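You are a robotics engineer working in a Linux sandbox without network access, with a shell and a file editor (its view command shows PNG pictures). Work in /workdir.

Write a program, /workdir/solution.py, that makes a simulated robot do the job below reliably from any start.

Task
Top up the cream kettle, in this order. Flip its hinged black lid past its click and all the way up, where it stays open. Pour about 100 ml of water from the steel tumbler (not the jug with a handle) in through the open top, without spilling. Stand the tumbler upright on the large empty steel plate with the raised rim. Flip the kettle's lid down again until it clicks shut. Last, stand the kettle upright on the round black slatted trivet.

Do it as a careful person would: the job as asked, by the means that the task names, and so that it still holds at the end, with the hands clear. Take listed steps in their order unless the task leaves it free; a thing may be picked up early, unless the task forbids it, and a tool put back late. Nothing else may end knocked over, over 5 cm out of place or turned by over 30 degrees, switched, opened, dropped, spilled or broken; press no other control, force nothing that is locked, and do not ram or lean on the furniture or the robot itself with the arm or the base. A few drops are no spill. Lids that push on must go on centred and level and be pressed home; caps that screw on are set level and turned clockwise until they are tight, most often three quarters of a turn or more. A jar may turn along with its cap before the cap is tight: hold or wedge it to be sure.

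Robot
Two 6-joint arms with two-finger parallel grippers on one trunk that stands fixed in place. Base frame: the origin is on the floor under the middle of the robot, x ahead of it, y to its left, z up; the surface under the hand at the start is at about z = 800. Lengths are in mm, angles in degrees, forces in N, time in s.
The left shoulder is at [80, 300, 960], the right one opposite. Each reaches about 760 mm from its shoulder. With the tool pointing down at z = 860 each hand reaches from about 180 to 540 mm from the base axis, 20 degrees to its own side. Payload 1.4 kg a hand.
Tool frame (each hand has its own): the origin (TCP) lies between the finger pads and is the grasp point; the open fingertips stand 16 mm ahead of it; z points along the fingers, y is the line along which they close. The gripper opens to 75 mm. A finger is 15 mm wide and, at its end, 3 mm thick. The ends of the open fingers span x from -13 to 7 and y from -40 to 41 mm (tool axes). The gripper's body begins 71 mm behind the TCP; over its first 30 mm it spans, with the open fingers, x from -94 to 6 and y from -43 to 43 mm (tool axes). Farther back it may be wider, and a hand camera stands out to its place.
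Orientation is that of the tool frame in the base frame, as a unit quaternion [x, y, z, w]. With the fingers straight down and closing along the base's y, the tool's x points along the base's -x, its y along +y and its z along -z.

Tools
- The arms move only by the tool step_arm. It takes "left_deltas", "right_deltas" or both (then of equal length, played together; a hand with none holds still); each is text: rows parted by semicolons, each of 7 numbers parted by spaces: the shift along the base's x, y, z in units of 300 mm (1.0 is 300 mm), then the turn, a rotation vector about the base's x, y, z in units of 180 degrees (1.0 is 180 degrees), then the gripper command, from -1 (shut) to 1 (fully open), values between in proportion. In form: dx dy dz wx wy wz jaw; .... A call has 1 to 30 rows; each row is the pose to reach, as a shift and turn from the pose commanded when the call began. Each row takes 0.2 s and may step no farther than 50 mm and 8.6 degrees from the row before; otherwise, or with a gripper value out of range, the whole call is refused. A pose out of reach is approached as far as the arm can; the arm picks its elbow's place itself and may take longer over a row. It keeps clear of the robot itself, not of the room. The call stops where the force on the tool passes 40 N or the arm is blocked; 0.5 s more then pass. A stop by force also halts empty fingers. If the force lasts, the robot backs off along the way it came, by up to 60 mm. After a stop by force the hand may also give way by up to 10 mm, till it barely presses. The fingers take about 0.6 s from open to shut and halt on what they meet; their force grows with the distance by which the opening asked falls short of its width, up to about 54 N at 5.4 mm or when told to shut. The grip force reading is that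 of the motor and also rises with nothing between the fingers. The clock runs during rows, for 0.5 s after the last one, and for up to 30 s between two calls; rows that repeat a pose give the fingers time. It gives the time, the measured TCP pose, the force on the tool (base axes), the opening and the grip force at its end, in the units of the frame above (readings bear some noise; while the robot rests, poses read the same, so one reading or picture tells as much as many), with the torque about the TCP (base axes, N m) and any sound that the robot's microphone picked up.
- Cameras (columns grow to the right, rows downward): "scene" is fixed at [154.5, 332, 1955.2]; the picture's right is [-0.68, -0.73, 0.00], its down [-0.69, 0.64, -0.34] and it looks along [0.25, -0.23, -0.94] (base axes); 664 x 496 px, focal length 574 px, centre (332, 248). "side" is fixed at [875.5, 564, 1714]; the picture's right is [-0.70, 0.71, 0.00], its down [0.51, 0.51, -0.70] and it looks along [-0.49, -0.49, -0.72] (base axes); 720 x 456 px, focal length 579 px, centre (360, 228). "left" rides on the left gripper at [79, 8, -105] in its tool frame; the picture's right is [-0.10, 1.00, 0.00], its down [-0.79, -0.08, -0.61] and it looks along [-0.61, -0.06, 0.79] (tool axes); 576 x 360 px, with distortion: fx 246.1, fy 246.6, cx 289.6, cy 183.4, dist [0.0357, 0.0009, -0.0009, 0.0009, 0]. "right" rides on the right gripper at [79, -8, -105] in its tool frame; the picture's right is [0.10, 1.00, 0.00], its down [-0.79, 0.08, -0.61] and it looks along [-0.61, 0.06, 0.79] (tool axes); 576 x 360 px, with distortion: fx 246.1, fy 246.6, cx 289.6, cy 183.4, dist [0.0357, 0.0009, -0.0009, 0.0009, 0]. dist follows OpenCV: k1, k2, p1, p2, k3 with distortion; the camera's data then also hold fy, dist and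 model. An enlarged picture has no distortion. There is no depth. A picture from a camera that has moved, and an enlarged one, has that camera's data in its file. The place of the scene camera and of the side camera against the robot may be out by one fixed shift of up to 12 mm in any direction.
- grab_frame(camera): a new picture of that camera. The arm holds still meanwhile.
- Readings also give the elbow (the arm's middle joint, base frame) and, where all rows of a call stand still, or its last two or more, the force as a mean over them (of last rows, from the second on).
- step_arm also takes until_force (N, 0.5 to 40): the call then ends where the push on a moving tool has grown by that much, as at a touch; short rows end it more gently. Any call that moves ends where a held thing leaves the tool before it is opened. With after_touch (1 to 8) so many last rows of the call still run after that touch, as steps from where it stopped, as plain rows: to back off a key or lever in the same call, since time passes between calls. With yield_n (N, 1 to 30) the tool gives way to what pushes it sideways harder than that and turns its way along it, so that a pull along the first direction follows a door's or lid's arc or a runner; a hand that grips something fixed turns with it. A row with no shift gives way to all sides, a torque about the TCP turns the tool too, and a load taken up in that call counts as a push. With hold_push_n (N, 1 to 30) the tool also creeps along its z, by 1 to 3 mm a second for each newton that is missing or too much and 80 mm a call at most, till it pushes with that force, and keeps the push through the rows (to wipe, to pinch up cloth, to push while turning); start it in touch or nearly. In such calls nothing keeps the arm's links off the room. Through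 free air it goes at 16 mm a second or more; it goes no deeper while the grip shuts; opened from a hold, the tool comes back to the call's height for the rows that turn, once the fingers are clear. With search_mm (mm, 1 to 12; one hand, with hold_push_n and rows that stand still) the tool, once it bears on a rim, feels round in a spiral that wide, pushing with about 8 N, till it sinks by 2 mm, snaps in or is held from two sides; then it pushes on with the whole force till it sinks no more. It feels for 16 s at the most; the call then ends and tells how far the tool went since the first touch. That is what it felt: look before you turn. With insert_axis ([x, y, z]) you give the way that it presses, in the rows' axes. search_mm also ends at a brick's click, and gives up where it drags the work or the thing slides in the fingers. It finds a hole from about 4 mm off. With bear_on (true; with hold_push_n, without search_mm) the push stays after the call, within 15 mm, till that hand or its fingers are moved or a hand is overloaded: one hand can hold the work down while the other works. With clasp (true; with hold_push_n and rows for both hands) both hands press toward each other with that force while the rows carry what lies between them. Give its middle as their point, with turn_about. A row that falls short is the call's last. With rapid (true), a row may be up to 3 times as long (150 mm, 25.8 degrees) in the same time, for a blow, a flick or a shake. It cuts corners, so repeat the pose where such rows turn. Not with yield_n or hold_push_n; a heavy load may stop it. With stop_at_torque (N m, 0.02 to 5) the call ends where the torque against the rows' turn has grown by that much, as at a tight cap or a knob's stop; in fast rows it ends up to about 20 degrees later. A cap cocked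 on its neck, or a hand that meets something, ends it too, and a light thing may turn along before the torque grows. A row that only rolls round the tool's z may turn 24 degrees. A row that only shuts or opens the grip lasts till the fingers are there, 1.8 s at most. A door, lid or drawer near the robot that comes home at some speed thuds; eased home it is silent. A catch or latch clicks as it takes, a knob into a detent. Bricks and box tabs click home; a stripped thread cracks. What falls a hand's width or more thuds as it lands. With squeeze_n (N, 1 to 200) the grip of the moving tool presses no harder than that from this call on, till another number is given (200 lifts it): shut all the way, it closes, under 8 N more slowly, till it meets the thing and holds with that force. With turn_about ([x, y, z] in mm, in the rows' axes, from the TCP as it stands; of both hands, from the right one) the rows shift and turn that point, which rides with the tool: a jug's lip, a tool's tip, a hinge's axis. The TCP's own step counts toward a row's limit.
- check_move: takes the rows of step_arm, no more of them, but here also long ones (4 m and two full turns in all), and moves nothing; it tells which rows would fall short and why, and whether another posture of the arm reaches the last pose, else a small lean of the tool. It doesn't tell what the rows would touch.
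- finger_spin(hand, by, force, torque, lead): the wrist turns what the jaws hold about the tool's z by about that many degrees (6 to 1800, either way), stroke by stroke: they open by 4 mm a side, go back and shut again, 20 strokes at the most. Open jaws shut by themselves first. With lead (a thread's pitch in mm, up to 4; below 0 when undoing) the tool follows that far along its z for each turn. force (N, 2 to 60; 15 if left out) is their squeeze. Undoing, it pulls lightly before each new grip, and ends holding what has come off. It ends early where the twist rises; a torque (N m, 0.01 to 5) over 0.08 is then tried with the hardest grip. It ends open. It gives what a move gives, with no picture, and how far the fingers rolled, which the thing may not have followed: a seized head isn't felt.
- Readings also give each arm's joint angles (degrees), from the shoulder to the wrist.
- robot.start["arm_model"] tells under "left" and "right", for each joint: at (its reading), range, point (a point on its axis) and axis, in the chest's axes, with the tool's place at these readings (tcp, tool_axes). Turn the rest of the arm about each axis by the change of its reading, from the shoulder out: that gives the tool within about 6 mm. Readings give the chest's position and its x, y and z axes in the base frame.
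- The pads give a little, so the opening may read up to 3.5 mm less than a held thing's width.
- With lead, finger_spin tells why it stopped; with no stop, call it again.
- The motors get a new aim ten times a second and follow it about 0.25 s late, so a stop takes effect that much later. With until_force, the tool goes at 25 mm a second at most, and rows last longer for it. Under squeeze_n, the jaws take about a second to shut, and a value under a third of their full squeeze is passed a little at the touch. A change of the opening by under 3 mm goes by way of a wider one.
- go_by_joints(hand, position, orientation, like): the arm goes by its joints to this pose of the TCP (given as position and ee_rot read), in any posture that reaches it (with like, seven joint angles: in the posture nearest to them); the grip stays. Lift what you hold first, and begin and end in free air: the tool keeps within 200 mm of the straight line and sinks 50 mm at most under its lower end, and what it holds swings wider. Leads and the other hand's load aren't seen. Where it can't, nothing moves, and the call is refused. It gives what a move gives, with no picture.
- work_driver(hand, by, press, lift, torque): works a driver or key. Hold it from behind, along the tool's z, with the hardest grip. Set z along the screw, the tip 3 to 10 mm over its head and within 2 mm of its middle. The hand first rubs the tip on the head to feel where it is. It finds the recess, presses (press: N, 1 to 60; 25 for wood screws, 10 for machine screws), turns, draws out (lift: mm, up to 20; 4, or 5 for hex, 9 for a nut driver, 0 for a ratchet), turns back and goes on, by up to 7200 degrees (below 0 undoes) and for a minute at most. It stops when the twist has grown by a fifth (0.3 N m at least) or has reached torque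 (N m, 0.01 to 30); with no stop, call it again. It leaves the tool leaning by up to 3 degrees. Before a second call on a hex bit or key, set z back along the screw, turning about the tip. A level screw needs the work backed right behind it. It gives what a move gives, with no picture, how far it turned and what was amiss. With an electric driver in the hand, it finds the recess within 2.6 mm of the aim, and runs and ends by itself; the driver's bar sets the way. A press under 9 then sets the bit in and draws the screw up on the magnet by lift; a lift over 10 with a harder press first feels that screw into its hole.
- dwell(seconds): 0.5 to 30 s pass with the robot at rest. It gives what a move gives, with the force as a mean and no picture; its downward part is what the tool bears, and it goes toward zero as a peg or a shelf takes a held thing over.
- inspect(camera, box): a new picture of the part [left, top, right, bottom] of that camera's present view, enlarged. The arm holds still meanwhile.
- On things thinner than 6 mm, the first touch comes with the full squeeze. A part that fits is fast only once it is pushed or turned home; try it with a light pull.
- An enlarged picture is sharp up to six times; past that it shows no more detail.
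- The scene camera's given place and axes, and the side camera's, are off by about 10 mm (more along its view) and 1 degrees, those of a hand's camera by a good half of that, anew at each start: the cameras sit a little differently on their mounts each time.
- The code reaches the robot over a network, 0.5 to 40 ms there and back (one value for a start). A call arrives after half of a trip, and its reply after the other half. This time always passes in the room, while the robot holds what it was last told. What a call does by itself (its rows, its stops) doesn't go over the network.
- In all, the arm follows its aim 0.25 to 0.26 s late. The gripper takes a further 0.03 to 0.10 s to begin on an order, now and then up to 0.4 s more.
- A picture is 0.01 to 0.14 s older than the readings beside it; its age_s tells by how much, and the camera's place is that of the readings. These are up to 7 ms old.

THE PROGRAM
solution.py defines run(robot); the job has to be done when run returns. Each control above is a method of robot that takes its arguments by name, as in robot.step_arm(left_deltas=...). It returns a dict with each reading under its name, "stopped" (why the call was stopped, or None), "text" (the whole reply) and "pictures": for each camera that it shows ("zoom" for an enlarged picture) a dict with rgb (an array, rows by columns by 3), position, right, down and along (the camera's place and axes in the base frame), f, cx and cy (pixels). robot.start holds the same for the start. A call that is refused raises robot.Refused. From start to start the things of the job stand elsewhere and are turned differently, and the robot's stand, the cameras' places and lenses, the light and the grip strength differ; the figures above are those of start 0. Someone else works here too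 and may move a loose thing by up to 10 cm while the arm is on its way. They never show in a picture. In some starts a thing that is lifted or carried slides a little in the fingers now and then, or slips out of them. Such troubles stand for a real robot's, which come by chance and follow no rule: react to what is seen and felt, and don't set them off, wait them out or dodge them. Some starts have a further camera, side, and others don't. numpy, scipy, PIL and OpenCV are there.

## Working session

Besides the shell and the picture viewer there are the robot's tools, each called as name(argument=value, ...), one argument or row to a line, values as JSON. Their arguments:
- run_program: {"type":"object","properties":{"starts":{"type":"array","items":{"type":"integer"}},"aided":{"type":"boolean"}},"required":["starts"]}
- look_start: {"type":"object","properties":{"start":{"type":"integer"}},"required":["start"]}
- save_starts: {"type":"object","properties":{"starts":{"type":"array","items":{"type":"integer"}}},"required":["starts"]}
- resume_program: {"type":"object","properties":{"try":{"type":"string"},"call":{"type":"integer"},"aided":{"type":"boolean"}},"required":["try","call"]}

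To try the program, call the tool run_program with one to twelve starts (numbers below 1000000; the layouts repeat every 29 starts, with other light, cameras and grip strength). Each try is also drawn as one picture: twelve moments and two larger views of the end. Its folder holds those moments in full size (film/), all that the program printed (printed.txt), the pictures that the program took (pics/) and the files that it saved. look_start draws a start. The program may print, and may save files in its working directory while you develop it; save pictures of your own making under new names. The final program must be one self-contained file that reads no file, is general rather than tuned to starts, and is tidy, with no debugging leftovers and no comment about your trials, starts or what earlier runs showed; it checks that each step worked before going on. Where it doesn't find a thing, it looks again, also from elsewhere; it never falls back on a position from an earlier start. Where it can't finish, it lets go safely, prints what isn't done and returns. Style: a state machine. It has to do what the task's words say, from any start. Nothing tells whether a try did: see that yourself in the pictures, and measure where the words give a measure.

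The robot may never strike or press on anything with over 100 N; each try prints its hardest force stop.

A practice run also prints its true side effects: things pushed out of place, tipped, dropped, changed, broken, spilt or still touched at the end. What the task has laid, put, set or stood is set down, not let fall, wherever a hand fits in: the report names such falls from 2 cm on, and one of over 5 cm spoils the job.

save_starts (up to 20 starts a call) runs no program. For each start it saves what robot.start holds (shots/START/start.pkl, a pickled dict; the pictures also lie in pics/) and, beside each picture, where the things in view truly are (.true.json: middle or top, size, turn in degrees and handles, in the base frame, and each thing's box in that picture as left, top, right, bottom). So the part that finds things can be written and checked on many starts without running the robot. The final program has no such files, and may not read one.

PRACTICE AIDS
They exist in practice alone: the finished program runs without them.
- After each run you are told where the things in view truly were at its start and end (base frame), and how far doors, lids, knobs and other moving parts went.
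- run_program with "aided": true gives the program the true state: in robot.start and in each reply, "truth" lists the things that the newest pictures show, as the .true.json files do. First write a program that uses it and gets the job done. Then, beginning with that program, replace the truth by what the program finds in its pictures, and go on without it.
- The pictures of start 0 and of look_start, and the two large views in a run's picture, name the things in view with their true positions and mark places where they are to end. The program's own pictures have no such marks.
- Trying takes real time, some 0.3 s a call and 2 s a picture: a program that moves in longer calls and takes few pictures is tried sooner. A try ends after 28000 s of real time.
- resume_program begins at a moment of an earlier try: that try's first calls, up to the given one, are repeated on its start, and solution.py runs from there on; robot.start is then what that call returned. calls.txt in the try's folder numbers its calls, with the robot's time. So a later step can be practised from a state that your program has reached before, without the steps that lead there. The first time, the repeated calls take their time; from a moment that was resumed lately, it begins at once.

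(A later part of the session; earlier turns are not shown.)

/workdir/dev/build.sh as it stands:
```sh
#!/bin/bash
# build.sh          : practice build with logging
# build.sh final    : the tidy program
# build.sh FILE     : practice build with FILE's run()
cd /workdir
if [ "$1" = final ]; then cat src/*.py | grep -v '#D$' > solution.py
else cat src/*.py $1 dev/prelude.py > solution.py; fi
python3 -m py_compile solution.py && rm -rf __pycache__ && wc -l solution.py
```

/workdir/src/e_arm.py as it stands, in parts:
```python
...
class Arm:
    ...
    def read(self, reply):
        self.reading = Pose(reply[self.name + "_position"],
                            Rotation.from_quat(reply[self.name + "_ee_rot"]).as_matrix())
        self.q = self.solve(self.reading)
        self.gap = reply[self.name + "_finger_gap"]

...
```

```bash
cd /workdir && ls && wc -l src/* && cat src/k_job.py
```

```text
dev
pics
runs
shots
solution.py
src
start0
  117 src/a_head.py
   90 src/b_mesh.py
   91 src/c_shapes.py
  208 src/d_vision.py
  213 src/e_arm.py
  106 src/f_room.py
  266 src/g_plans.py
  126 src/h_search.py
  228 src/i_eyes.py
   42 src/j_water.py
  378 src/k_job.py
 1865 total
# ---------------------------------------------------------------- the job

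class Job:
    """A state machine: each state is a method that does one step, checks it and gives the next state.

    After each step the hands are parked, and assess looks at how things stand and picks the next one.
    """

    MOST_TROUBLES = 10
    MOST_STATES = 90

    def __init__(self, robot):
        self.robot = robot
        self.arms = [Arm(robot, name) for name in ("left", "right")]
        self.room = Room(self.arms)
        self.eyes = Eyes(robot, self.room)
        self.grasp = None       # the grasp under way
        self.turn = 0.0         # by how much the kettle is to be turned
        self.detour = None      # where the kettle is to stand for pouring, if it stands out of reach
        self.spot = None        # the pose in which the kettle is to be set down
        self.weak_side = 0 * Z  # toward where the trivet would tip
        self.water = None       # millilitres in the tumbler before pouring
        self.pours = 0
        self.surveyed = self.calibrated = self.poured = self.latched = False

    def run(self):
        state, troubles = self.survey, 0
        for _ in range(self.MOST_STATES):
            note("=====", state.__name__)  #D
            try:
                state = state()
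            except (Trouble, self.robot.Refused) as trouble:
                print(f"{state.__name__}: {trouble}")
                note("TROUBLE", trouble)  #D
                troubles += 1
                state = self.recover
            if state is None:
                return
            if troubles > self.MOST_TROUBLES:
                break
        self.give_up()

    # ---- moves that the states share

    @property
    def pourer(self):
        return min(self.arms, key=lambda arm: length(self.room.poses["plate"].p - arm.base))

    def travel(self, arm, goal, speed=180.0):
        arm.follow(self.room.route(arm, goal), speed)

    def park(self):
        for arm in self.arms:
            if span(arm.pose, arm.park) > 60:
                self.travel(arm, arm.park)
            arm.error = arm.offsets

    def lookouts(self, arm, point):
        """Take an arm to each of some poses from which its camera sees a point."""
        for aside, pitch, roll in ((-30, 46, 45), (0, 62, 0), (22, 50, -45)):
            azimuth = bearing(point - arm.base) + aside * arm.side
            pose = Pose(point - 240 * heading(azimuth) + 260 * Z, tool(azimuth, pitch, roll * arm.side))
            if arm.margin(pose) > 3 and self.room.clearance(arm, pose) > 25:
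                self.travel(arm, pose)
                yield pose

    def locate(self, name):
        """Find a thing from overhead, or failing that with the hands' cameras."""
        if self.eyes.check(name):
            return
        for arm in self.arms:
            middle = np.array([540.0, 150.0 * arm.side, COUNTER + 110])
            found = any(self.eyes.find(name) or self.eyes.find(name, arm) for _ in self.lookouts(arm, middle))
            self.park()
            if found:
                return
        raise Trouble(f"the {name} is not found standing anywhere")

    def take(self, grasp, squeeze=200):
        """Bring the open fingers round a thing, after a close look at it, and shut them."""
        arm = grasp.arm
        note("plan", best_plan.kept[0], arm.name, round(best_plan.kept[1]), "margin", round(min(c.margin() for c in best_plan.kept[2])), "clear", round(min(c.clearance() for c in best_plan.kept[2])))  #D
        arm.jaw = 75.0
        self.travel(arm, grasp.near)
        self.eyes.confirm(grasp.name)
        self.eyes.sight(arm, grasp.name)
        arm.jaw = grasp.gap
        arm.follow([grasp.near], 50)
        self.grasp = grasp
        arm.creep(grasp.near, grasp.pose)
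        arm.settle(grasp.pose, 3.0, 1)
        note_pose("at", grasp.name, self.room.poses[grasp.name])  #D
        if length(arm.pose.p - grasp.pose.p) > 8:
            raise Trouble(f"the fingers did not get round the {grasp.name}")
        arm.set_jaw(0, squeeze)
        note_pose("gripped", grasp.name, self.room.poses[grasp.name])  #D
        self.check_hold()

    def check_hold(self):
        if not self.grasp.holds():
            raise Trouble(f"the {self.grasp.name} is not between the fingers")

    def let_go(self, like=None, ease=True):
        """Open the fingers and draw back the way that a grasp comes in."""
        grasp, arm = like or self.grasp, self.grasp.arm
        if ease:
            arm.relax()
        arm.load = None
        arm.set_jaw(grasp.gap)
        self.grasp = None
        arm.creep(arm.pose, arm.pose @ grasp.pose.inverse() @ grasp.near, (0.4, 1.0), 70)
        note_pose("let go", grasp.name, self.room.poses[grasp.name])  #D

    def set_down_tumbler(self, place):
        """Stand the tumbler on the plate, or back in its own place."""
        arm = self.grasp.arm
        foot = self.room.resting("tumbler", self.room.poses[place]).p
        _, azimuth = plan_tumbler(self.room, arm, foot)
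        spot = Pose(foot, rot(azimuth * Z))

        def above(height):
            return spot.shifted(height * Z) @ arm.load.pose.inverse()

        self.travel(arm, above(45), 130)
        self.check_hold()
        if place == "plate":
            self.eyes.confirm("plate")
        self.eyes.see_load(arm)
        arm.creep(above(45), above(4), (0.6, 1.0), 40)
        for depth in range(4, 40, 5):
            arm.follow([above(-depth)], 25, weight=0.0, touching=True)
            if arm.pose.p[2] > arm.aim.p[2]:
                break
        note_pose("set down", "tumbler", arm.pose @ arm.load.pose)  #D
        self.room.poses["tumbler"] = self.room.resting("tumbler", arm.pose @ arm.load.pose)
        self.let_go()

    def toward_carry(self, foot):
        """The state that comes next in bringing the kettle to a place."""
        cost, self.turn = best_turn(self.room, lambda room: cost_of(plan_carry, room, foot), 6)
        note("carry cost", cost, "turn", self.turn)  #D
        if cost == np.inf:
            raise OutOfReach("no way was found to carry the kettle")
        return self.turn_kettle if self.turn else self.take_kettle

    def toward_pour(self):
        """The state that comes next in getting ready to pour."""
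        room, arm = self.room, self.pourer
        if room.lid > 10:
            if work_cost(room, arm) == np.inf:
                return self.shut_lid
            return self.take_tumbler if room.lid > LID_OPEN - 4 else self.open_lid
        if self.detour is None:
            cost, self.turn = best_turn(room, lambda trial: work_cost(trial, arm), 12)
            other_cost, place = better_place(room, arm) if cost > 80 else (np.inf, None)
            note("work cost", cost, "turn", self.turn, other_cost, place)  #D
            if min(cost, other_cost) == np.inf:
                raise OutOfReach("no way was found to pour into the kettle")
            if cost <= other_cost + 70:
                return self.turn_kettle if self.turn else self.open_lid
            self.detour = place
        return self.toward_carry(self.detour)

    def kettle_goal(self):
        return self.room.poses["trivet"](TRIVET_TOP * Z) if self.detour is None else self.detour

    def balanced(self, spot):
        """A place on the trivet, shifted so that the kettle's weight rests on feet that stand on the counter."""
        handle = spot.R[:, 0]
        return spot.shifted(-9 * self.weak_side - CENTRE_OF_MASS[0] * np.clip(self.weak_side @ handle, 0.3, 1) * handle)

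    def undone(self):
        """The parts of the job that are still to do."""
        steps = {"pour the water into the kettle": self.poured,
                 "stand the tumbler on the plate": self.room.bears("plate", 45),
                 "shut the lid": self.latched and self.room.lid < 10,
                 "stand the kettle on the trivet": self.room.bears("trivet", 45) and self.room.poses["kettle"].tilt < UPRIGHT}
        return [step for step, done in steps.items() if not done]

    # ---- states

    def survey(self):
        for arm in self.arms:
            if arm.mount is None:
                arm.follow([Pose((*arm.pose.p[:2], max(arm.pose.p[2], COUNTER + 195)), arm.pose.R), arm.park], 180)
        for arm in self.arms:
            self.eyes.calibrate_mount(arm)
        self.eyes.survey()
        for name in SHAPES.keys() - self.room.poses.keys():
            self.locate(name)
        self.surveyed = True
        return self.calibrate

    def calibrate(self):
        for arm in self.arms:
            sightings = []
            for _ in self.lookouts(arm, self.room.poses["kettle"].p):
                pose, support = self.eyes.camera_pose(arm, self.eyes.look(arm=arm))
                if support > self.eyes.SURE:
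                    sightings.append((arm.q, pose))
            self.park()
            self.eyes.confirm("kettle")
            if not sightings:
                raise Trouble(f"the {arm.name} hand's camera does not show the things clearly")
            self.eyes.calibrate_joints(arm, sightings)
        self.calibrated = True
        return self.assess

    def assess(self):
        self.park()
        for name in SHAPES:
            self.locate(name)
        if not self.calibrated:
            return self.calibrate
        if not self.poured:
            return self.toward_pour()
        if not self.room.bears("plate", 45):
            return self.take_tumbler
        if not self.latched or self.room.lid > 10:
            return self.shut_lid
        if not self.undone():
            return self.finish
        kettle = self.room.poses["kettle"]
        if not self.room.bears("trivet"):
            self.weak_side = self.eyes.weak_side()
        elif kettle.tilt > UPRIGHT and length((kettle.p - self.balanced(Pose(self.kettle_goal(), kettle.R)).p)[:2]) < 9:
            self.weak_side = self.weak_side + heading(bearing(kettle.R[:, 2]))
        note("weak side", self.weak_side)  #D
        return self.toward_carry(self.kettle_goal())

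    def turn_kettle(self):
        _, way = plan_turn(self.room, self.turn)
        self.take(way[0])
        arm = way[0].arm
        arm.follow([grasp.pose for grasp in way[1:]], 130)
        self.room.poses["kettle"] = self.room.resting("kettle", arm.pose @ way[0].pose.inverse() @ self.room.poses["kettle"])
        self.let_go()
        return self.assess

    def open_lid(self):
        _, way = plan_lid(self.room, self.room.lid if self.room.lid > 6 else 0.0, LID_SWING)
        self.take(way[0], squeeze=12)
        self.room.lid, self.latched = LID_OPEN, False
        way[0].arm.follow([grasp.pose for grasp in way[1:]], 85)
        note_pose("swung", "kettle", self.room.poses["kettle"])  #D
        self.let_go(way[-1], ease=False)
        return self.assess

    def take_tumbler(self):
        arm, foot = self.pourer, self.room.poses["tumbler"].p
        if not self.pours:
            self.water = self.eyes.water(0.88) or self.water or self.eyes.water(0.6)
        if self.water is None:
            raise Trouble("the water in the tumbler does not show")
        _, azimuth = plan_tumbler(self.room, arm, foot)
        self.take(rim_grasp(arm, rim_pinch(arm, azimuth).shifted(foot)))
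        arm.load = tumbler_load(arm, 0.0)
        arm.follow([self.grasp.pose.shifted(45 * Z)], 45, weight=tumbler_weight(self.water - PORTION * self.poured))
        self.check_hold()
        self.eyes.see_load(arm)
        return self.place_tumbler if self.poured else self.pour

    def pour(self):
        arm = self.grasp.arm
        _, how = plan_pour(self.room, arm)
        note("pour", how, round(best_plan.kept[1]))  #D
        ready, last = tilt_keeping(self.water) - 10, tilt_keeping(self.water - PORTION) + 2 + 3 * self.pours

        def tilted(tilt):
            return pouring(self.room.poses["kettle"], arm.load, *how, tilt)

        self.travel(arm, tilted(ready - 6), 110)
        self.check_hold()
        self.eyes.confirm("kettle")
        self.eyes.see_load(arm)
        arm.follow([tilted(ready)], 60)
        self.pours, self.poured = self.pours + 1, True
        # A slow tilt would let the water creep down the tumbler's outside.
        arm.follow([tilted(tilt) for tilt in np.linspace(ready, last, 5)[1:]], 130, tumbler_weight(self.water - PORTION))
        arm.read(self.robot.dwell(seconds=2))
        note_pose("tilted", "tumbler", arm.pose @ arm.load.pose, ready, last)  #D
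        arm.follow([tilted(tilt) for tilt in np.linspace(last, ready - 6, 5)[1:]], 130)
        self.check_hold()
        return self.place_tumbler

    def place_tumbler(self):
        self.set_down_tumbler("plate")
        return self.check_pour

    def check_pour(self):
        self.park()
        self.locate("tumbler")
        left = self.eyes.water(0.88)
        self.poured = left is None or self.water - left > 0.75 * PORTION or self.pours > 2
        return self.assess

    def shut_lid(self):
        _, way = plan_lid(self.room, self.room.lid, 0.0)
        self.take(way[0], squeeze=12)
        arm, self.room.lid = way[0].arm, 0.0
        sounds = arm.follow([grasp.pose for grasp in way[1:]], 85)
        for depth in (10, 25, 45):
            sounds += arm.follow([way[-1].pose.shifted(-depth * Z)], 40, touching=True)
            if "click" in sounds:
                break
        note_pose("shut", "kettle", self.room.poses["kettle"], sounds)  #D
        self.latched = "click" in sounds or arm.pose.p[2] - way[-1].pose.p[2] < 2 and self.grasp.holds()
        self.let_go(way[-1])
        return self.assess

    def take_kettle(self):
        _, (grasp, self.spot) = plan_carry(self.room, self.kettle_goal())
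        self.take(grasp)
        self.eyes.check("kettle")
        return self.carry_kettle

    def carry_kettle(self):
        """The arm sags so far under the kettle that it cannot pause in the air, so each hop is one move."""
        arm, room = self.grasp.arm, self.room
        for _ in range(3):
            if not self.eyes.check("trivet"):
                raise Trouble("the trivet does not show")
            here, there = room.poses["kettle"], Pose(self.kettle_goal(), self.spot.R)
            there = self.balanced(there) if self.detour is None else there
            miss = length((there.p - here.p)[:2])
            note("miss", there.p - here.p)  #D
            if miss < (6 if self.detour is None else 20) and here.tilt < UPRIGHT:
                break
            grip = here.inverse() @ arm.pose
            arm.load = kettle_load(grip.inverse(), 0.0)
            if arm.margin(raised(there) @ grip) < 2:
                raise OutOfReach("the trivet is out of reach with this grip")
            arm.relax()
            arm.follow([arm.aim], weight=5.0, touching=True)
            arm.send(arm.leg([raised(room.resting("kettle", here)) @ grip], 8, KETTLE_WEIGHT)
                     + arm.leg([raised(there) @ grip], min(int(miss / 20) + 4, 11), KETTLE_WEIGHT)
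                     + arm.leg([there @ grip], 11, 3.0))
            room.poses["kettle"] = there
            note_pose("hop", "kettle", arm.pose @ arm.load.pose, "gap", arm.gap)  #D
            self.check_hold()
            if not self.eyes.check("kettle"):
                raise Trouble("the kettle does not show")
        self.detour = None
        self.let_go()
        return self.assess

    def recover(self):
        """After a trouble: go on with the tumbler if it is still held, else free the hand."""
        grasp = self.grasp
        if grasp and grasp.name == "tumbler" and grasp.arm.load and grasp.holds():
            for name in ("kettle", "plate"):
                self.eyes.check(name)
            if self.poured:
                return self.place_tumbler
            if self.room.lid > LID_OPEN - 10 and cost_of(plan_pour, self.room, grasp.arm) < 100:
                return self.pour
            self.set_down_tumbler("tumbler")
        elif grasp:
            self.let_go()
        return self.assess if self.surveyed else self.survey

    def finish(self):
        print("The kettle is topped up and stands on the trivet; the tumbler stands on the plate.")

    def give_up(self):
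        try:
            if self.grasp and self.grasp.name == "tumbler" and self.grasp.arm.load and self.grasp.holds():
                self.set_down_tumbler("tumbler")
            elif self.grasp:
                self.let_go()
            self.park()
        except (Trouble, self.robot.Refused) as trouble:
            print(f"give_up: {trouble}")
        print("Not done:", "; ".join(self.undone()))


def run(robot):
    Job(robot).run()
```

```bash
cd /workdir && cat src/i_eyes.py
```

```text
@dataclass
class Finding:
    """A thing's pose (and lid angle) in a view, the share of its outline in view, and of that the share on edges."""
    view: View
    pose: Pose
    lid: float
    share: float
    support: float


class Eyes:
    """Keeps the room's picture of the things, and the arms' errors, true to what the cameras show."""

    SURE = 0.5      # share of an outline that lies on edges when the thing is really there

    def __init__(self, robot, room):
        self.robot, self.room = robot, room
        self.frames = {name: View(picture) for name, picture in robot.start["pictures"].items()}
        self.scene = self.frames["scene"].pose
        self.usual = dict.fromkeys(SHAPES, 0.0)     # the support that each thing had when first found

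    def picture(self, camera, pose, points=None, balls=()):
        """A new view from a camera that stands at pose, enlarged round some points."""
        frame = self.frames[camera].from_pose(pose)
        if points is None:
            return View(self.robot.grab_frame(camera=camera)["pictures"][camera], balls).from_pose(pose)
        uv = np.clip(frame.project(points), 0, frame.size)
        pad = 25 * frame.scale(points.mean(0))
        half = np.clip(((np.ptp(uv, axis=0) / 2 + pad) / frame.size).max(), 1 / 12, 1 / 2) * frame.size
        middle = np.clip((uv.min(0) + uv.max(0)) / 2, half, frame.size - half)
        corners = [int(round(value)) for value in (*(middle - half), *(middle + half))]
        return View(self.robot.inspect(camera=camera, box=corners)["pictures"]["zoom"], balls).from_pose(pose)

    def look(self, points=None, arm=None):
        """A view from overhead, or from an arm's camera."""
        balls = np.vstack([other.balls(other.pose) for other in self.room.arms if other is not arm]) + (0, 0, 0, 6)
        if arm:
            return self.picture(arm.name, arm.pose @ arm.mount, points, balls)
        return self.picture("scene", self.scene, points, balls)

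    def cover(self, *names):
        """All that may hide the things named."""
        room = self.room
        return joined([(fingers(arm.gap) + PALM).placed(arm.pose) for arm in room.arms]
                      + [room.placed(name) for name in room.poses if name not in names])

    def survey(self):
        """Find all things, and the overhead camera's true pose from them and the robot's own stand."""
        given, spread = self.frames["scene"].pose, [3, 3, 3, 0.6, 0.6, 0.6]
        wide = self.look().from_pose(given)
        error, _ = fit(lambda x: [(wide.from_pose(given.nudged(x)), STAND, None)],
                       [0, 0, 0, *aim_error(wide, STAND, None, 24)], spread, (12, 8, 5, 3), np.zeros(6), 800)
        self.scene = given.nudged(error)
        self.room.poses.clear()
        findings = {name: self.find(name, wide=wide.from_pose(self.scene)) for name in SHAPES}
        views = {name: finding.view for name, finding in findings.items() if finding}
        found = dict(self.room.poses)
        parts = {name: (self.room.shape(name), self.cover(name)) for name in views}

        def poses(x):
            return {name: slid(found[name], x[6 + 3 * k:]) for k, name in enumerate(views)}

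        def scene(x):
            camera = given.nudged(x)
            return [(wide.from_pose(camera), STAND, None)] + [
                (views[name].from_pose(camera), parts[name][0].placed(pose), parts[name][1])
                for name, pose in poses(x).items()]

        x, support = fit(scene, [*error] + [0, 0, 0] * len(views), spread + [20, 20, 5] * len(views),
                         (3, 2, 1.5, 1, 1), np.zeros(6 + 3 * len(views)), 800)
        self.scene = given.nudged(x)
        self.room.poses.update(poses(x))
        self.usual.update(zip(views, support[1:]))
        note("survey", x[:6], support * 100); [note_pose("  ", n, p) for n, p in self.room.poses.items()]  #D

    def measure(self, name, pose, arm=None, any_turn=False):
        """Fit a standing thing near a pose."""
        shape, cover, lid = self.room.shape(name), self.cover(name), self.room.lid
        pose = self.room.resting(name, pose)
        view = self.look(pose(KETTLE_BOUNDS if name == "kettle" else shape.points), arm)
        if name == "kettle":
            pose, support, lid = fit_kettle(view, pose, lid, cover, any_turn)
            shape = kettle_shape(lid)
        else:
            pose, support = fit_standing(view, shape, pose, cover)
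        placed = shape.placed(pose)
        share = len(Outline(view, placed, 200, cover)) / max(len(Outline(view.unhidden(), placed, 200, border=-1000)), 1)
        note_pose("measure", name, pose, "lid", lid, "sup", support, "share", share); note_fit(name, [(view, placed, cover)])  #D
        return Finding(view, pose, lid, share, support)

    def accept(self, name, finding):
        self.room.poses[name], self.room.lid = finding.pose, finding.lid
        return finding

    def convincing(self, name, finding, share_of_usual=0.75):
        return finding.support > max(self.SURE, share_of_usual * self.usual[name])

    def find(self, name, arm=None, wide=None):
        """Search for a thing all over a view."""
        for score, pose in candidates(wide or self.look(arm=arm), name, self.room.shape(name), self.cover(name))[:3]:
            note("candidate", name, score)  #D
            finding = self.measure(name, pose, arm, any_turn=True)
            if self.convincing(name, finding) and finding.share > 0.25:
                return self.accept(name, finding)
        return None

    def check(self, name):
        """See whether a thing is where it was, else search for it. Tells whether its place is known."""
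        if name not in self.room.poses:
            return bool(self.find(name))
        here = self.measure(name, self.room.poses[name])
        if here.share < 0.4:
            return here.support > self.SURE or bool(self.find(name)) or self.room.bears(name)
        if self.convincing(name, here, 0.9):
            return bool(self.accept(name, here))
        return bool(self.find(name) or here.support > self.SURE and self.accept(name, here))

    def confirm(self, name):
        """Make sure, as far as it shows from overhead, that a thing has not been moved."""
        pose = self.room.poses[name]
        here = self.measure(name, pose)
        turned = name == "kettle" and (abs(wrap(here.pose.yaw - pose.yaw)) > 5
                                       or here.share > 0.7 and abs(here.lid - self.room.lid) > 15)
        if here.share > 0.2 and (turned or length(here.pose.p - pose.p) > 6 or not self.convincing(name, here, 0.65)):
            raise Moved(f"the {name} has been moved")

    def water(self, least_clearness):
        """Millilitres in the standing tumbler, or None if the water's edge does not show so clearly."""
        pose = self.room.poses["tumbler"]
        level, clearness = water_level(self.look(pose(SHAPES["tumbler"].points)), pose)
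        note("water", level, clearness, water_volume(level))  #D
        return water_volume(level) if clearness > least_clearness else None

    def weak_side(self):
        """The sum of the directions in which the trivet lacks a foot on the counter."""
        pose = self.room.poses["trivet"]
        view = self.look(pose(circles([(125, 0)])[0]))
        return sum(hanging_feet(view, pose, self.room.placed("kettle")), 0 * Z)

    def calibrate_mount(self, arm):
        """Find where a hand's camera sits, from the outlines of the fingers."""
        given = arm.first_reading.inverse() @ self.frames[arm.name].pose
        shots = []
        for gap in (20, 75):
            arm.set_jaw(gap)
            tips = fingers(75).points
            shots.append((self.picture(arm.name, given, tips[tips[:, 2] > -40]), fingers(arm.gap), PALM))
        arm.mount = self.fit_mount(given, shots)

    def fit_mount(self, given, shots):
        def scene(x):
            return [(view.from_pose(given.nudged(x)), shape, cover) for view, shape, cover in shots]

        x, support = fit(scene, [*-best_shift(shots, 28), 0, 0, 0], [4] * 3 + [0.2] * 3,
                         (4, 3, 2, 1.5, 1, 0.7, 0.5), np.zeros(6))
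        note("mount", x, support * 100); note_fit("mount", scene(x)[1:])  #D
        if support.min() < self.SURE:
            raise Trouble("a hand's camera does not show the fingers clearly")
        return given.nudged(x)

    def camera_pose(self, arm, view):
        """Where a hand's camera stood, from the things in its view, and the support for that."""
        hand = (fingers(arm.gap) + PALM).placed(arm.mount.inverse())
        things = joined(self.room.placed(name) for name in self.room.poses)

        def scene(change):
            camera = view.pose.nudged(change)
            return [(view.from_pose(camera), things, hand.placed(camera))]

        turn = aim_error(view, self.room.placed("kettle"), hand.placed(view.pose), 42)
        turn, _ = fit(lambda x: scene(np.append(np.zeros(3), x)), turn, (4, 4, 4), (12, 9, 6), np.zeros(3), 2000)
        change, support = fit(scene, [0, 0, 0, *turn], [5] * 3 + [4] * 3, (8, 6, 4, 3, 2, 2), np.zeros(6), 2000)
        note("camera", arm.name, change, support * 100); note_fit("camera", scene(change))  #D
        return view.pose.nudged(change), support[0]

    def calibrate_joints(self, arm, sightings):
        """Find an arm's joint offsets from its camera's true poses; a sighting is (joints, pose)."""
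        target = self.room.poses["kettle"](100 * Z)

        def misses(error):
            rows = [error[:6] / 3, error[6:] / 2]
            for q, seen in sightings:
                camera = arm.true_pose(q, error) @ arm.mount
                rows += [turn_of(camera.R @ seen.R.T) / 0.5, (camera.inverse()(target) - seen.inverse()(target)) / 2]
            return np.concatenate(rows)

        arm.error = arm.offsets = least_squares(misses, np.zeros(9), loss="soft_l1").x
        note("offsets", arm.name, arm.error, "rest", np.abs(misses(arm.error)[9:].reshape(-1, 6)).max(0) * [.5, .5, .5, 2, 2, 2])  #D

    def sight(self, arm, name):
        """Trim an arm's error by a close look at the thing that it is about to take."""
        shape, cover = self.room.placed(name), self.cover(name)
        view = self.look(shape.points, arm)
        shift, support = fit(lambda x: [(view, shape.placed(Pose(x)), cover)], best_shift([(view, shape, cover)], 18),
                             (1.5, 1.5, 1.5), (2.5, 1.5, 1.2, 1), np.zeros(3), 700)
        note("sight", arm.name, name, shift, support * 100); note_fit("sight", [(view, shape.placed(Pose(shift)), cover)])  #D
        if support[0] < 0.45:
            raise Moved(f"the {name} is not where it was")
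        arm.error = arm.error - np.append(np.zeros(6), shift)

    def see_load(self, arm):
        """Find how a thing lies in the hand, from overhead and from the hand's own camera."""
        load, hand = arm.load, arm.pose
        shape, cover = self.room.shape(load.name), self.cover(load.name)
        pose = hand @ load.pose
        views = [self.look(pose(shape.points)), self.look(pose(shape.points), arm)]

        def lying(x):
            return pose.turned(x[3:6], hand.p).shifted(x[:3])

        def scene(x):
            placed = shape.placed(lying(x))
            return [(views[0].from_pose(self.scene.shifted(x[6:])), placed, cover), (views[1], placed, cover)]

        def attempt(swivel):
            x, support = fit(scene, [0, 0, 0, *swivel * hand.R[:, 1], 0, 0, 0], [4, 4, 4, 2, 2, 2, 1, 1, 1],
                             (8, 6, 4, 3, 2, 1.5, 1.2), count=600)
            note("swivel", swivel, x[3:6], support * 100) if "V" in __import__("os").environ else None  #D
            return support[0] + 2 * support[1] - 0.003 * length(x[3:6]), x, support

        _, x, support = max(map(attempt, (0, 7, -7, 15, -15, 24, -24)), key=lambda result: result[0])
        note_pose("see_load", load.name, lying(x), x, support * 100); note_fit("load", scene(x))  #D
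        if support.max() < 0.4:
            raise Trouble(f"the {load.name} is not seen in the hand")
        load.pose = hand.inverse() @ lying(x)
        arm.error = arm.error - np.append(np.zeros(6), x[6:])
```

```bash
cd /workdir && dev/build.sh && python3 -c "import ast;ast.parse(open('solution.py').read())" && cat src/h_search.py src/e_arm.py
```

```text
1915 solution.py
# ---------------------------------------------------------------- finding things

ROUND_PART = {**SHAPES, "kettle": kettle_body(0.0) + skin(circles([(0, 200), (58, 200), (0, 210)])),
              "trivet": TRIVET_RING}
KETTLE_BOUNDS = circles([(125, 20), (125, 185), (70, 300)], 12).reshape(-1, 3)
UPRIGHT = 2.0
YAWS = {"kettle": range(0, 360, 8), "trivet": range(0, 180, 6), "tumbler": [0], "plate": [0]}


def peaks(view, field, shape, count):
    """The places on the counter, within the arms' reach, where a round shape agrees best with the edges."""
    places, scores, shifts = [], [], grid(57, 3)
    for x, y in product(range(380, 750, 117), range(-470, 600, 117)):
        line = Outline(view, shape.placed(standing(x, y)), 160, border=-1000)
        if len(line) > 25:
            places.append(shifts + (x, y, COUNTER))
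            scores.append(line.agreement(field, view.project(line.points + shifts[:, None])))
    if not places:
        return
    places, scores = np.vstack(places), np.concatenate(scores)
    for _ in range(count):
        best = places[scores.argmax()]
        scores[length(places - best) < 25] = -1
        yield best


def candidates(view, name, shape, cover=None):
    """Likely poses of a thing in a wide picture, the best first, each with its score."""
    field, shifts, found = view.edge_field(1.0), grid(8, 2), []
    for place in peaks(view, field, ROUND_PART[name], 5):
        tries = []
        for yaw in YAWS[name]:
            pose = Pose(place, rot(yaw * Z))
            line = Outline(view, shape.placed(pose), 400, cover)
            if len(line) > 40:
                scores = line.agreement(field, view.project(line.points + shifts[:, None]))
                tries.append((scores.max() * len(line) / (len(line) + 60), pose.shifted(shifts[scores.argmax()])))
        found += sorted(tries, key=lambda one: -one[0])[:1]
    return sorted(found, key=lambda one: -one[0])


def likeliest(view, meshes, cover, slack):
    """The index of the mesh whose outline lies best on the edges, give or take so many mm."""
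    field = view.edge_field(slack * view.scale(meshes[0].points.mean(0)))
    lines = [Outline(view, mesh, 500, cover) for mesh in meshes]
    return int(np.argmax([line.agreement(field, line.uv[None])[0] if len(line) > 20 else -1 for line in lines]))


def fit_standing(view, shape, pose, cover):
    """The pose, near the one given, in which a standing shape lies on the edges, and its support."""
    line, shifts = Outline(view, shape.placed(pose), 400, cover), grid(21, 1.5)
    if len(line) > 20:
        scores = line.agreement(view.edge_field(view.scale(pose.p)), view.project(line.points + shifts[:, None]))
        pose = pose.shifted(shifts[np.argmax(scores - 0.002 * length(shifts))])
    x, support = fit(lambda x: [(view, shape.placed(slid(pose, x)), cover)], np.zeros(3), (8, 8, 4),
                     (6, 4, 3, 2, 1.5, 1.2), count=600)
    return slid(pose, x), support[0]


def fit_leaning(view, shape, pose, cover):
    """The like for a shape that may lean, from the pose that fits it best standing."""
    def leaning(x):
        return slid(pose, x).turned((*x[3:], 0), pose(150 * Z))

    x, support = fit(lambda x: [(view, shape.placed(leaning(x)), cover)], np.zeros(5), (8, 8, 4, 5, 5),
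                     (14, 10, 8, 6, 4, 3, 2, 1.5, 1.2), count=600)
    return leaning(x), support[0]


def lid_angle(view, kettle, expected, cover):
    """The lid's angle, judged by the edges that the rest of the kettle does not account for."""
    body = SHAPES["kettle"].placed(kettle)
    scale = view.scale(kettle(HINGE))
    field, taken = view.edge_field(scale), cKDTree(Outline(view.unhidden(), body, 1200).uv)

    def evidence(angle):
        line = Outline(view, LID.placed(kettle @ lid_pose(angle)), 500, cover + body)
        line.keep(taken.query(line.uv)[0] > 4 * scale)
        if len(line) < 20:
            return 0.0
        seen = line.agreement(field, line.uv + scale * grid(1.5, 1.5)[:, None, :2]).max()
        return seen * len(line) / (len(line) + 15) + 0.1 * (angle in (0, LID_OPEN))

    scores = {angle: evidence(angle) for angle in np.arange(0.0, LID_OPEN + 1, 2)}
    return max(scores, key=scores.get) if max(scores.values()) > 0.25 else expected


def fit_kettle(view, pose, lid, cover, any_turn):
    """The kettle's pose, its support and its lid's angle."""
    def refit(pose, lid):
        pose, _ = fit_standing(view, kettle_shape(lid), pose, cover)
        lid = lid_angle(view, pose, lid, cover)
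        return (*fit_standing(view, kettle_shape(lid), pose, cover), lid)

    best = refit(pose, lid)
    if any_turn and best[1] < 0.78:
        ways = [(best[0].turned(yaw * Z), angle) for yaw in range(0, 360, 5) for angle in (0.0, LID_OPEN)]
        other = refit(*ways[likeliest(view, [kettle_shape(angle).placed(way) for way, angle in ways], cover, 2.5)])
        if other[1] > best[1] + 0.05:
            best = other
    leaning, support = fit_leaning(view, kettle_shape(lid), best[0], cover)
    note("lean", leaning.tilt, support - best[1]) if leaning.tilt > 1 else None  #D
    if leaning.tilt > UPRIGHT and support > best[1] + 0.04:
        return leaning, support, lid_angle(view, leaning, lid, cover)
    return best


def hanging_feet(view, trivet, cover):
    """The directions of those of the trivet's feet that stand on or beyond a straight edge of the counter."""
    feet, field = [heading(trivet.yaw + angle) for angle in TRIVET_FEET], view.edge_field(1.0)
    hidden = cv2.convexHull(view.project(cover.points).astype(np.int32))
    for thickness in (cv2.FILLED, 15):
        cv2.drawContours(field, [hidden], 0, (0, 0), thickness)
    for outward in (-X, -Y, Y):
        foot, along = max(feet, key=lambda foot: foot @ outward), np.cross(Z, outward)
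        insets = np.arange(45, TRIVET_FOOT_RADIUS * foot @ outward + 2, 0.5)[:, None, None] * outward
        scores = []
        for side in (1, -1):
            uv = view.project(trivet.p + insets + np.arange(80, 125, 2)[:, None] * side * along)
            du, dv = unit(uv[0, -1] - uv[0, 0])
            scores.append((sample(field, uv) @ (dv * dv - du * du, -2 * du * dv)).mean(1).max())
        note("edge", outward, np.array(scores) * 100)  #D
        if max(scores) > 0.35:
            yield foot


# ---------------------------------------------------------------- arms

JOINT_RANGE = np.array([(-140, 140), (-88, 118), (25, 175), (-88, 88), (-88, 88), (-118, 118)], float)
STIFFNESS = np.radians([80e3, 80e3, 80e3, 10e3, 10e3, 10e3])    # N mm to the degree
FRICTION = np.array([0.12, 0.25, 0.35, 0.32, 0.17, 0.17])       # degrees by which a joint trails
LOAD_FRICTION = 0.06
FINGER_CLOUD = cloud(skin(finger_shape()), 9)


def tool(azimuth, pitch, roll=0.0):
    """Axes of a hand that points along an azimuth and so far below level."""
    return rot(azimuth * Z) @ rot((90 + pitch) * Y) @ rot(roll * Z)


def backed(pose, distance):
    return pose.shifted(-distance * pose.R[:, 2])


def span(a, b):
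    """Length of a move, with a turn counted as the way that a point 300 mm out goes."""
    return max(length(b.p - a.p), 5.3 * length(turn_of(b.R @ a.R.T)))


def steps_between(a, b, longest):
    count = int(span(a, b) / longest) + 1
    return [a.toward(b, (k + 1) / count) for k in range(count)]


def string_of_balls(a, b, radius, count):
    return np.insert(np.linspace(a, b, count), 3, radius, 1)


@dataclass
class Load:
    """What a hand holds: its pose and its centre of mass in the tool frame, and the gap it leaves."""
    name: str
    pose: Pose
    centre: np.ndarray
    gap: float
    weight: float = 0.0


class Arm:
    """One arm. Its poses are true ones: readings corrected by joint offsets and a small shift."""

    def __init__(self, robot, name):
        self.robot, self.name = robot, name
        self.side = 1.0 if name == "left" else -1.0
        self.base = np.array([60.0, 300.0 * self.side, 960.0])
        self.park = Pose((245.0, 300.0 * self.side, 1080.0), tool(0, 40))
        self.error = self.offsets = np.zeros(9)
        self.lean = np.zeros(6)
        self.load = None
        self.mount = None
        self.jaw = 75.0
        self.read(robot.start)
        self.first_reading = self.reading
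        self.aim = self.reading         # where the hand is meant to be
        self.command = self.reading     # the order for that, from which the next rows count
        self.sent = self.reading        # what the robot has been told in all, corrections included

    def holding(self, load):
        """This arm as it would be with a load, for planning."""
        other = copy.copy(self)
        other.load, other.gap = load, load.gap
        return other

    def read(self, reply):
        self.reading = Pose(reply[self.name + "_position"],
                            Rotation.from_quat(reply[self.name + "_ee_rot"]).as_matrix())
        self.q = self.solve(self.reading)
        self.gap = reply[self.name + "_finger_gap"]

    def solve(self, pose):
        wrist = pose.p - 166.3 * pose.R[:, 2] - 44 * pose.R[:, 0] - self.base
        swing = np.arctan2(wrist[1], wrist[0])
        c, s = np.cos(swing), np.sin(swing)
        R = np.array([[c, s, 0], [-s, c, 0], [0, 0, 1]]) @ pose.R
        pitch = np.arctan2(-R[2, 2], R[0, 2]) + np.pi / 2
        out, up = np.hypot(wrist[0], wrist[1]) - 20 - 74 * np.sin(pitch), wrist[2] - 74 * np.cos(pitch)
        bend = np.arccos(np.clip((out ** 2 + up ** 2 - 264 ** 2 - 252.2 ** 2) / (2 * 264 * 252.2), -1, 1))
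        shoulder = np.arctan2(out, up) - np.arctan2(252.2 * np.sin(bend), 264 + 252.2 * np.cos(bend))
        elbow = bend + np.radians(13.76)
        return np.degrees([swing, shoulder, elbow, pitch - shoulder - elbow,
                           -np.arcsin(np.clip(R[1, 2], -1, 1)), np.arctan2(R[1, 0], R[1, 1])])

    def chain(self, q):
        """Places and axes of the joints, and the pose of the tool."""
        out, across = heading(q[0]), heading(q[0] + 90)
        pitches = np.radians([q[1], q[1] + q[2] - 13.76, q[1] + q[2] + q[3]])[:, None]
        links = np.sin(pitches) * out + np.cos(pitches) * Z
        places = np.cumsum([self.base, 20 * out, 264 * links[0], 252.2 * links[1], 74 * links[2], 0 * Z], 0)
        wrist = np.array([np.cross(across, links[2]), across, links[2]]).T
        R = wrist @ rot(q[4] * X) @ rot(q[5] * Z)
        axes = np.array([Z, across, across, across, wrist[:, 0], R[:, 2]])
        return places, axes, Pose(places[5] + 166.3 * R[:, 2] + 44 * R[:, 0], R)

    def true_pose(self, q, error):
        return self.chain(q + error[:6])[2].shifted(error[6:])

    @property
    def pose(self):
        return self.true_pose(self.q, self.error)

    def joints(self, pose):
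        return self.solve(pose.shifted(-self.error[6:])) - self.error[:6]

    def sag(self, q, weight):
        """How far the joints give under the load."""
        if not weight:
            return np.zeros(6)
        places, axes, hand = self.chain(q)
        return weight * np.cross(axes, hand(self.load.centre) - places)[:, 2] / STIFFNESS

    def margin(self, pose):
        """Degrees left to the nearest joint limit."""
        q = self.joints(pose)
        ends = np.array([q, q + self.sag(q, self.load.weight if self.load else 0)])
        return min((ends - JOINT_RANGE[:, 0]).min(), (JOINT_RANGE[:, 1] - ends).min())

    def balls(self, pose):
        """Balls that wrap the arm, the gripper's body and the camera, without the fingers."""
        places, axes, _ = self.chain(self.solve(pose))
        return np.vstack([
            string_of_balls(places[1], places[2], 45, 7), string_of_balls(places[2], places[3], 40, 8),
            string_of_balls(places[3], places[4], 40, 3),
            string_of_balls(places[4], places[4] - 60 * axes[4], 42, 3),
            string_of_balls(places[4], pose((-44, 0, -105)), 40, 3),
            string_of_balls(pose((-72, -35, -80)), pose((-16, -35, -80)), 26, 3),
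            string_of_balls(pose((-72, 35, -80)), pose((-16, 35, -80)), 26, 3),
            string_of_balls(pose((5, 0, -125)), pose((65, 8 * self.side, -112)), 12, 5),
            [[*pose((84, 8 * self.side, -112)), 22]]])

    def order_for(self, q, weight):
        """The pose to command so that the soft joints come to rest at q."""
        sag = self.sag(q, weight)
        return self.chain(q + sag + self.lean * (FRICTION + LOAD_FRICTION * np.abs(sag)))[2]

    def follow(self, poses, speed=140.0, weight=None, touching=False):
        """Go smoothly through poses. Gives the sounds heard.

        In free air a move begins from where the hand is, so that errors do not add up. In touch
        it begins from the last aim, so that forces do not add up.
        """
        borne = self.load.weight if self.load else 0.0
        weight = borne if weight is None else weight
        if not touching:
            self.aim, self.command = self.pose, self.order_for(self.q, borne)
        way = sum(span(a, b) for a, b in zip([self.aim, *poses], poses))
        orders = self.leg(poses, int(max(way / (0.2 * speed), abs(weight - borne))) + 2, weight)
        return self.send(orders + orders[-1:])

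    def leg(self, poses, rows, weight):
        """Orders that lead the aim through poses in so many rows, while the weight borne changes evenly."""
        borne = self.load.weight if self.load else 0.0
        poses = [self.aim, *poses]
        marks = np.cumsum([0.0] + [span(a, b) + 1e-6 for a, b in zip(poses, poses[1:])])
        q = self.joints(self.aim)
        orders = [self.order_for(q, borne)]
        for time in np.arange(1, rows + 1) / rows:
            place = np.interp(marks[-1] * time ** 2 * (3 - 2 * time), marks, range(len(poses)))
            k = min(int(place), len(poses) - 2)
            before, q = q, self.joints(poses[k].toward(poses[k + 1], place - k))
            self.lean = np.clip(self.lean + (q - before) / 0.15, -1, 1)
            orders += steps_between(orders[-1], self.order_for(q, borne + time * (weight - borne)), 44)
        self.aim = poses[-1]
        if self.load:
            self.load.weight = weight
        return orders[1:]

    def send(self, orders, **options):
        heard = ""
        for first in range(0, len(orders), 30):
            part = orders[first:first + 30]
            rows = [(*(pose.p - self.command.p) / 300, *turn_of(pose.R @ self.command.R.T) / 180,
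                     self.jaw / 37.5 - 1) for pose in part]
            text = ";".join(" ".join(f"{value:.6f}" for value in row) for row in rows)
            reply = self.robot.step_arm(**{self.name + "_deltas": text}, **options)
            self.read(reply)
            self.sent = self.sent.nudged(np.array(rows[-1][:6]) * np.repeat((300, 180), 3))
            self.command = part[-1]
            heard += str(reply.get("heard", ""))
            note_move(self, reply)  #D
            if reply["stopped"]:
                self.aim, self.command, self.sent = self.pose, self.reading, self.reading
                raise Trouble(f"the {self.name} arm was stopped: {reply['stopped']}")
        return heard

    def settle(self, pose, within=2.0, tries=3):
        """Correct the hand's pose in free air till it is near enough."""
        for _ in range(tries):
            if length(self.pose.p - pose.p) < within and span(self.pose, pose) < 2.5 * within:
                return
            self.follow([pose], speed=50)

    def creep(self, start, goal, shares=(0.4, 0.75, 1.0), speed=50.0):
        """Go along a line in legs, each of which makes up for the error of the one before."""
        for share in shares:
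            self.follow([start.toward(goal, share)], speed)

    def relax(self):
        """Stop pushing, pulling and bearing: command the pose in which the hand is."""
        self.command, self.lean = self.sent, np.zeros(6)
        self.send(steps_between(self.sent, self.reading, 12))
        self.aim = self.true_pose(self.solve(self.command), self.error)
        if self.load:
            self.load.weight = 0.0

    def set_jaw(self, gap, squeeze=200):
        self.jaw = gap
        self.send([self.command] * 3, squeeze_n=squeeze)
```

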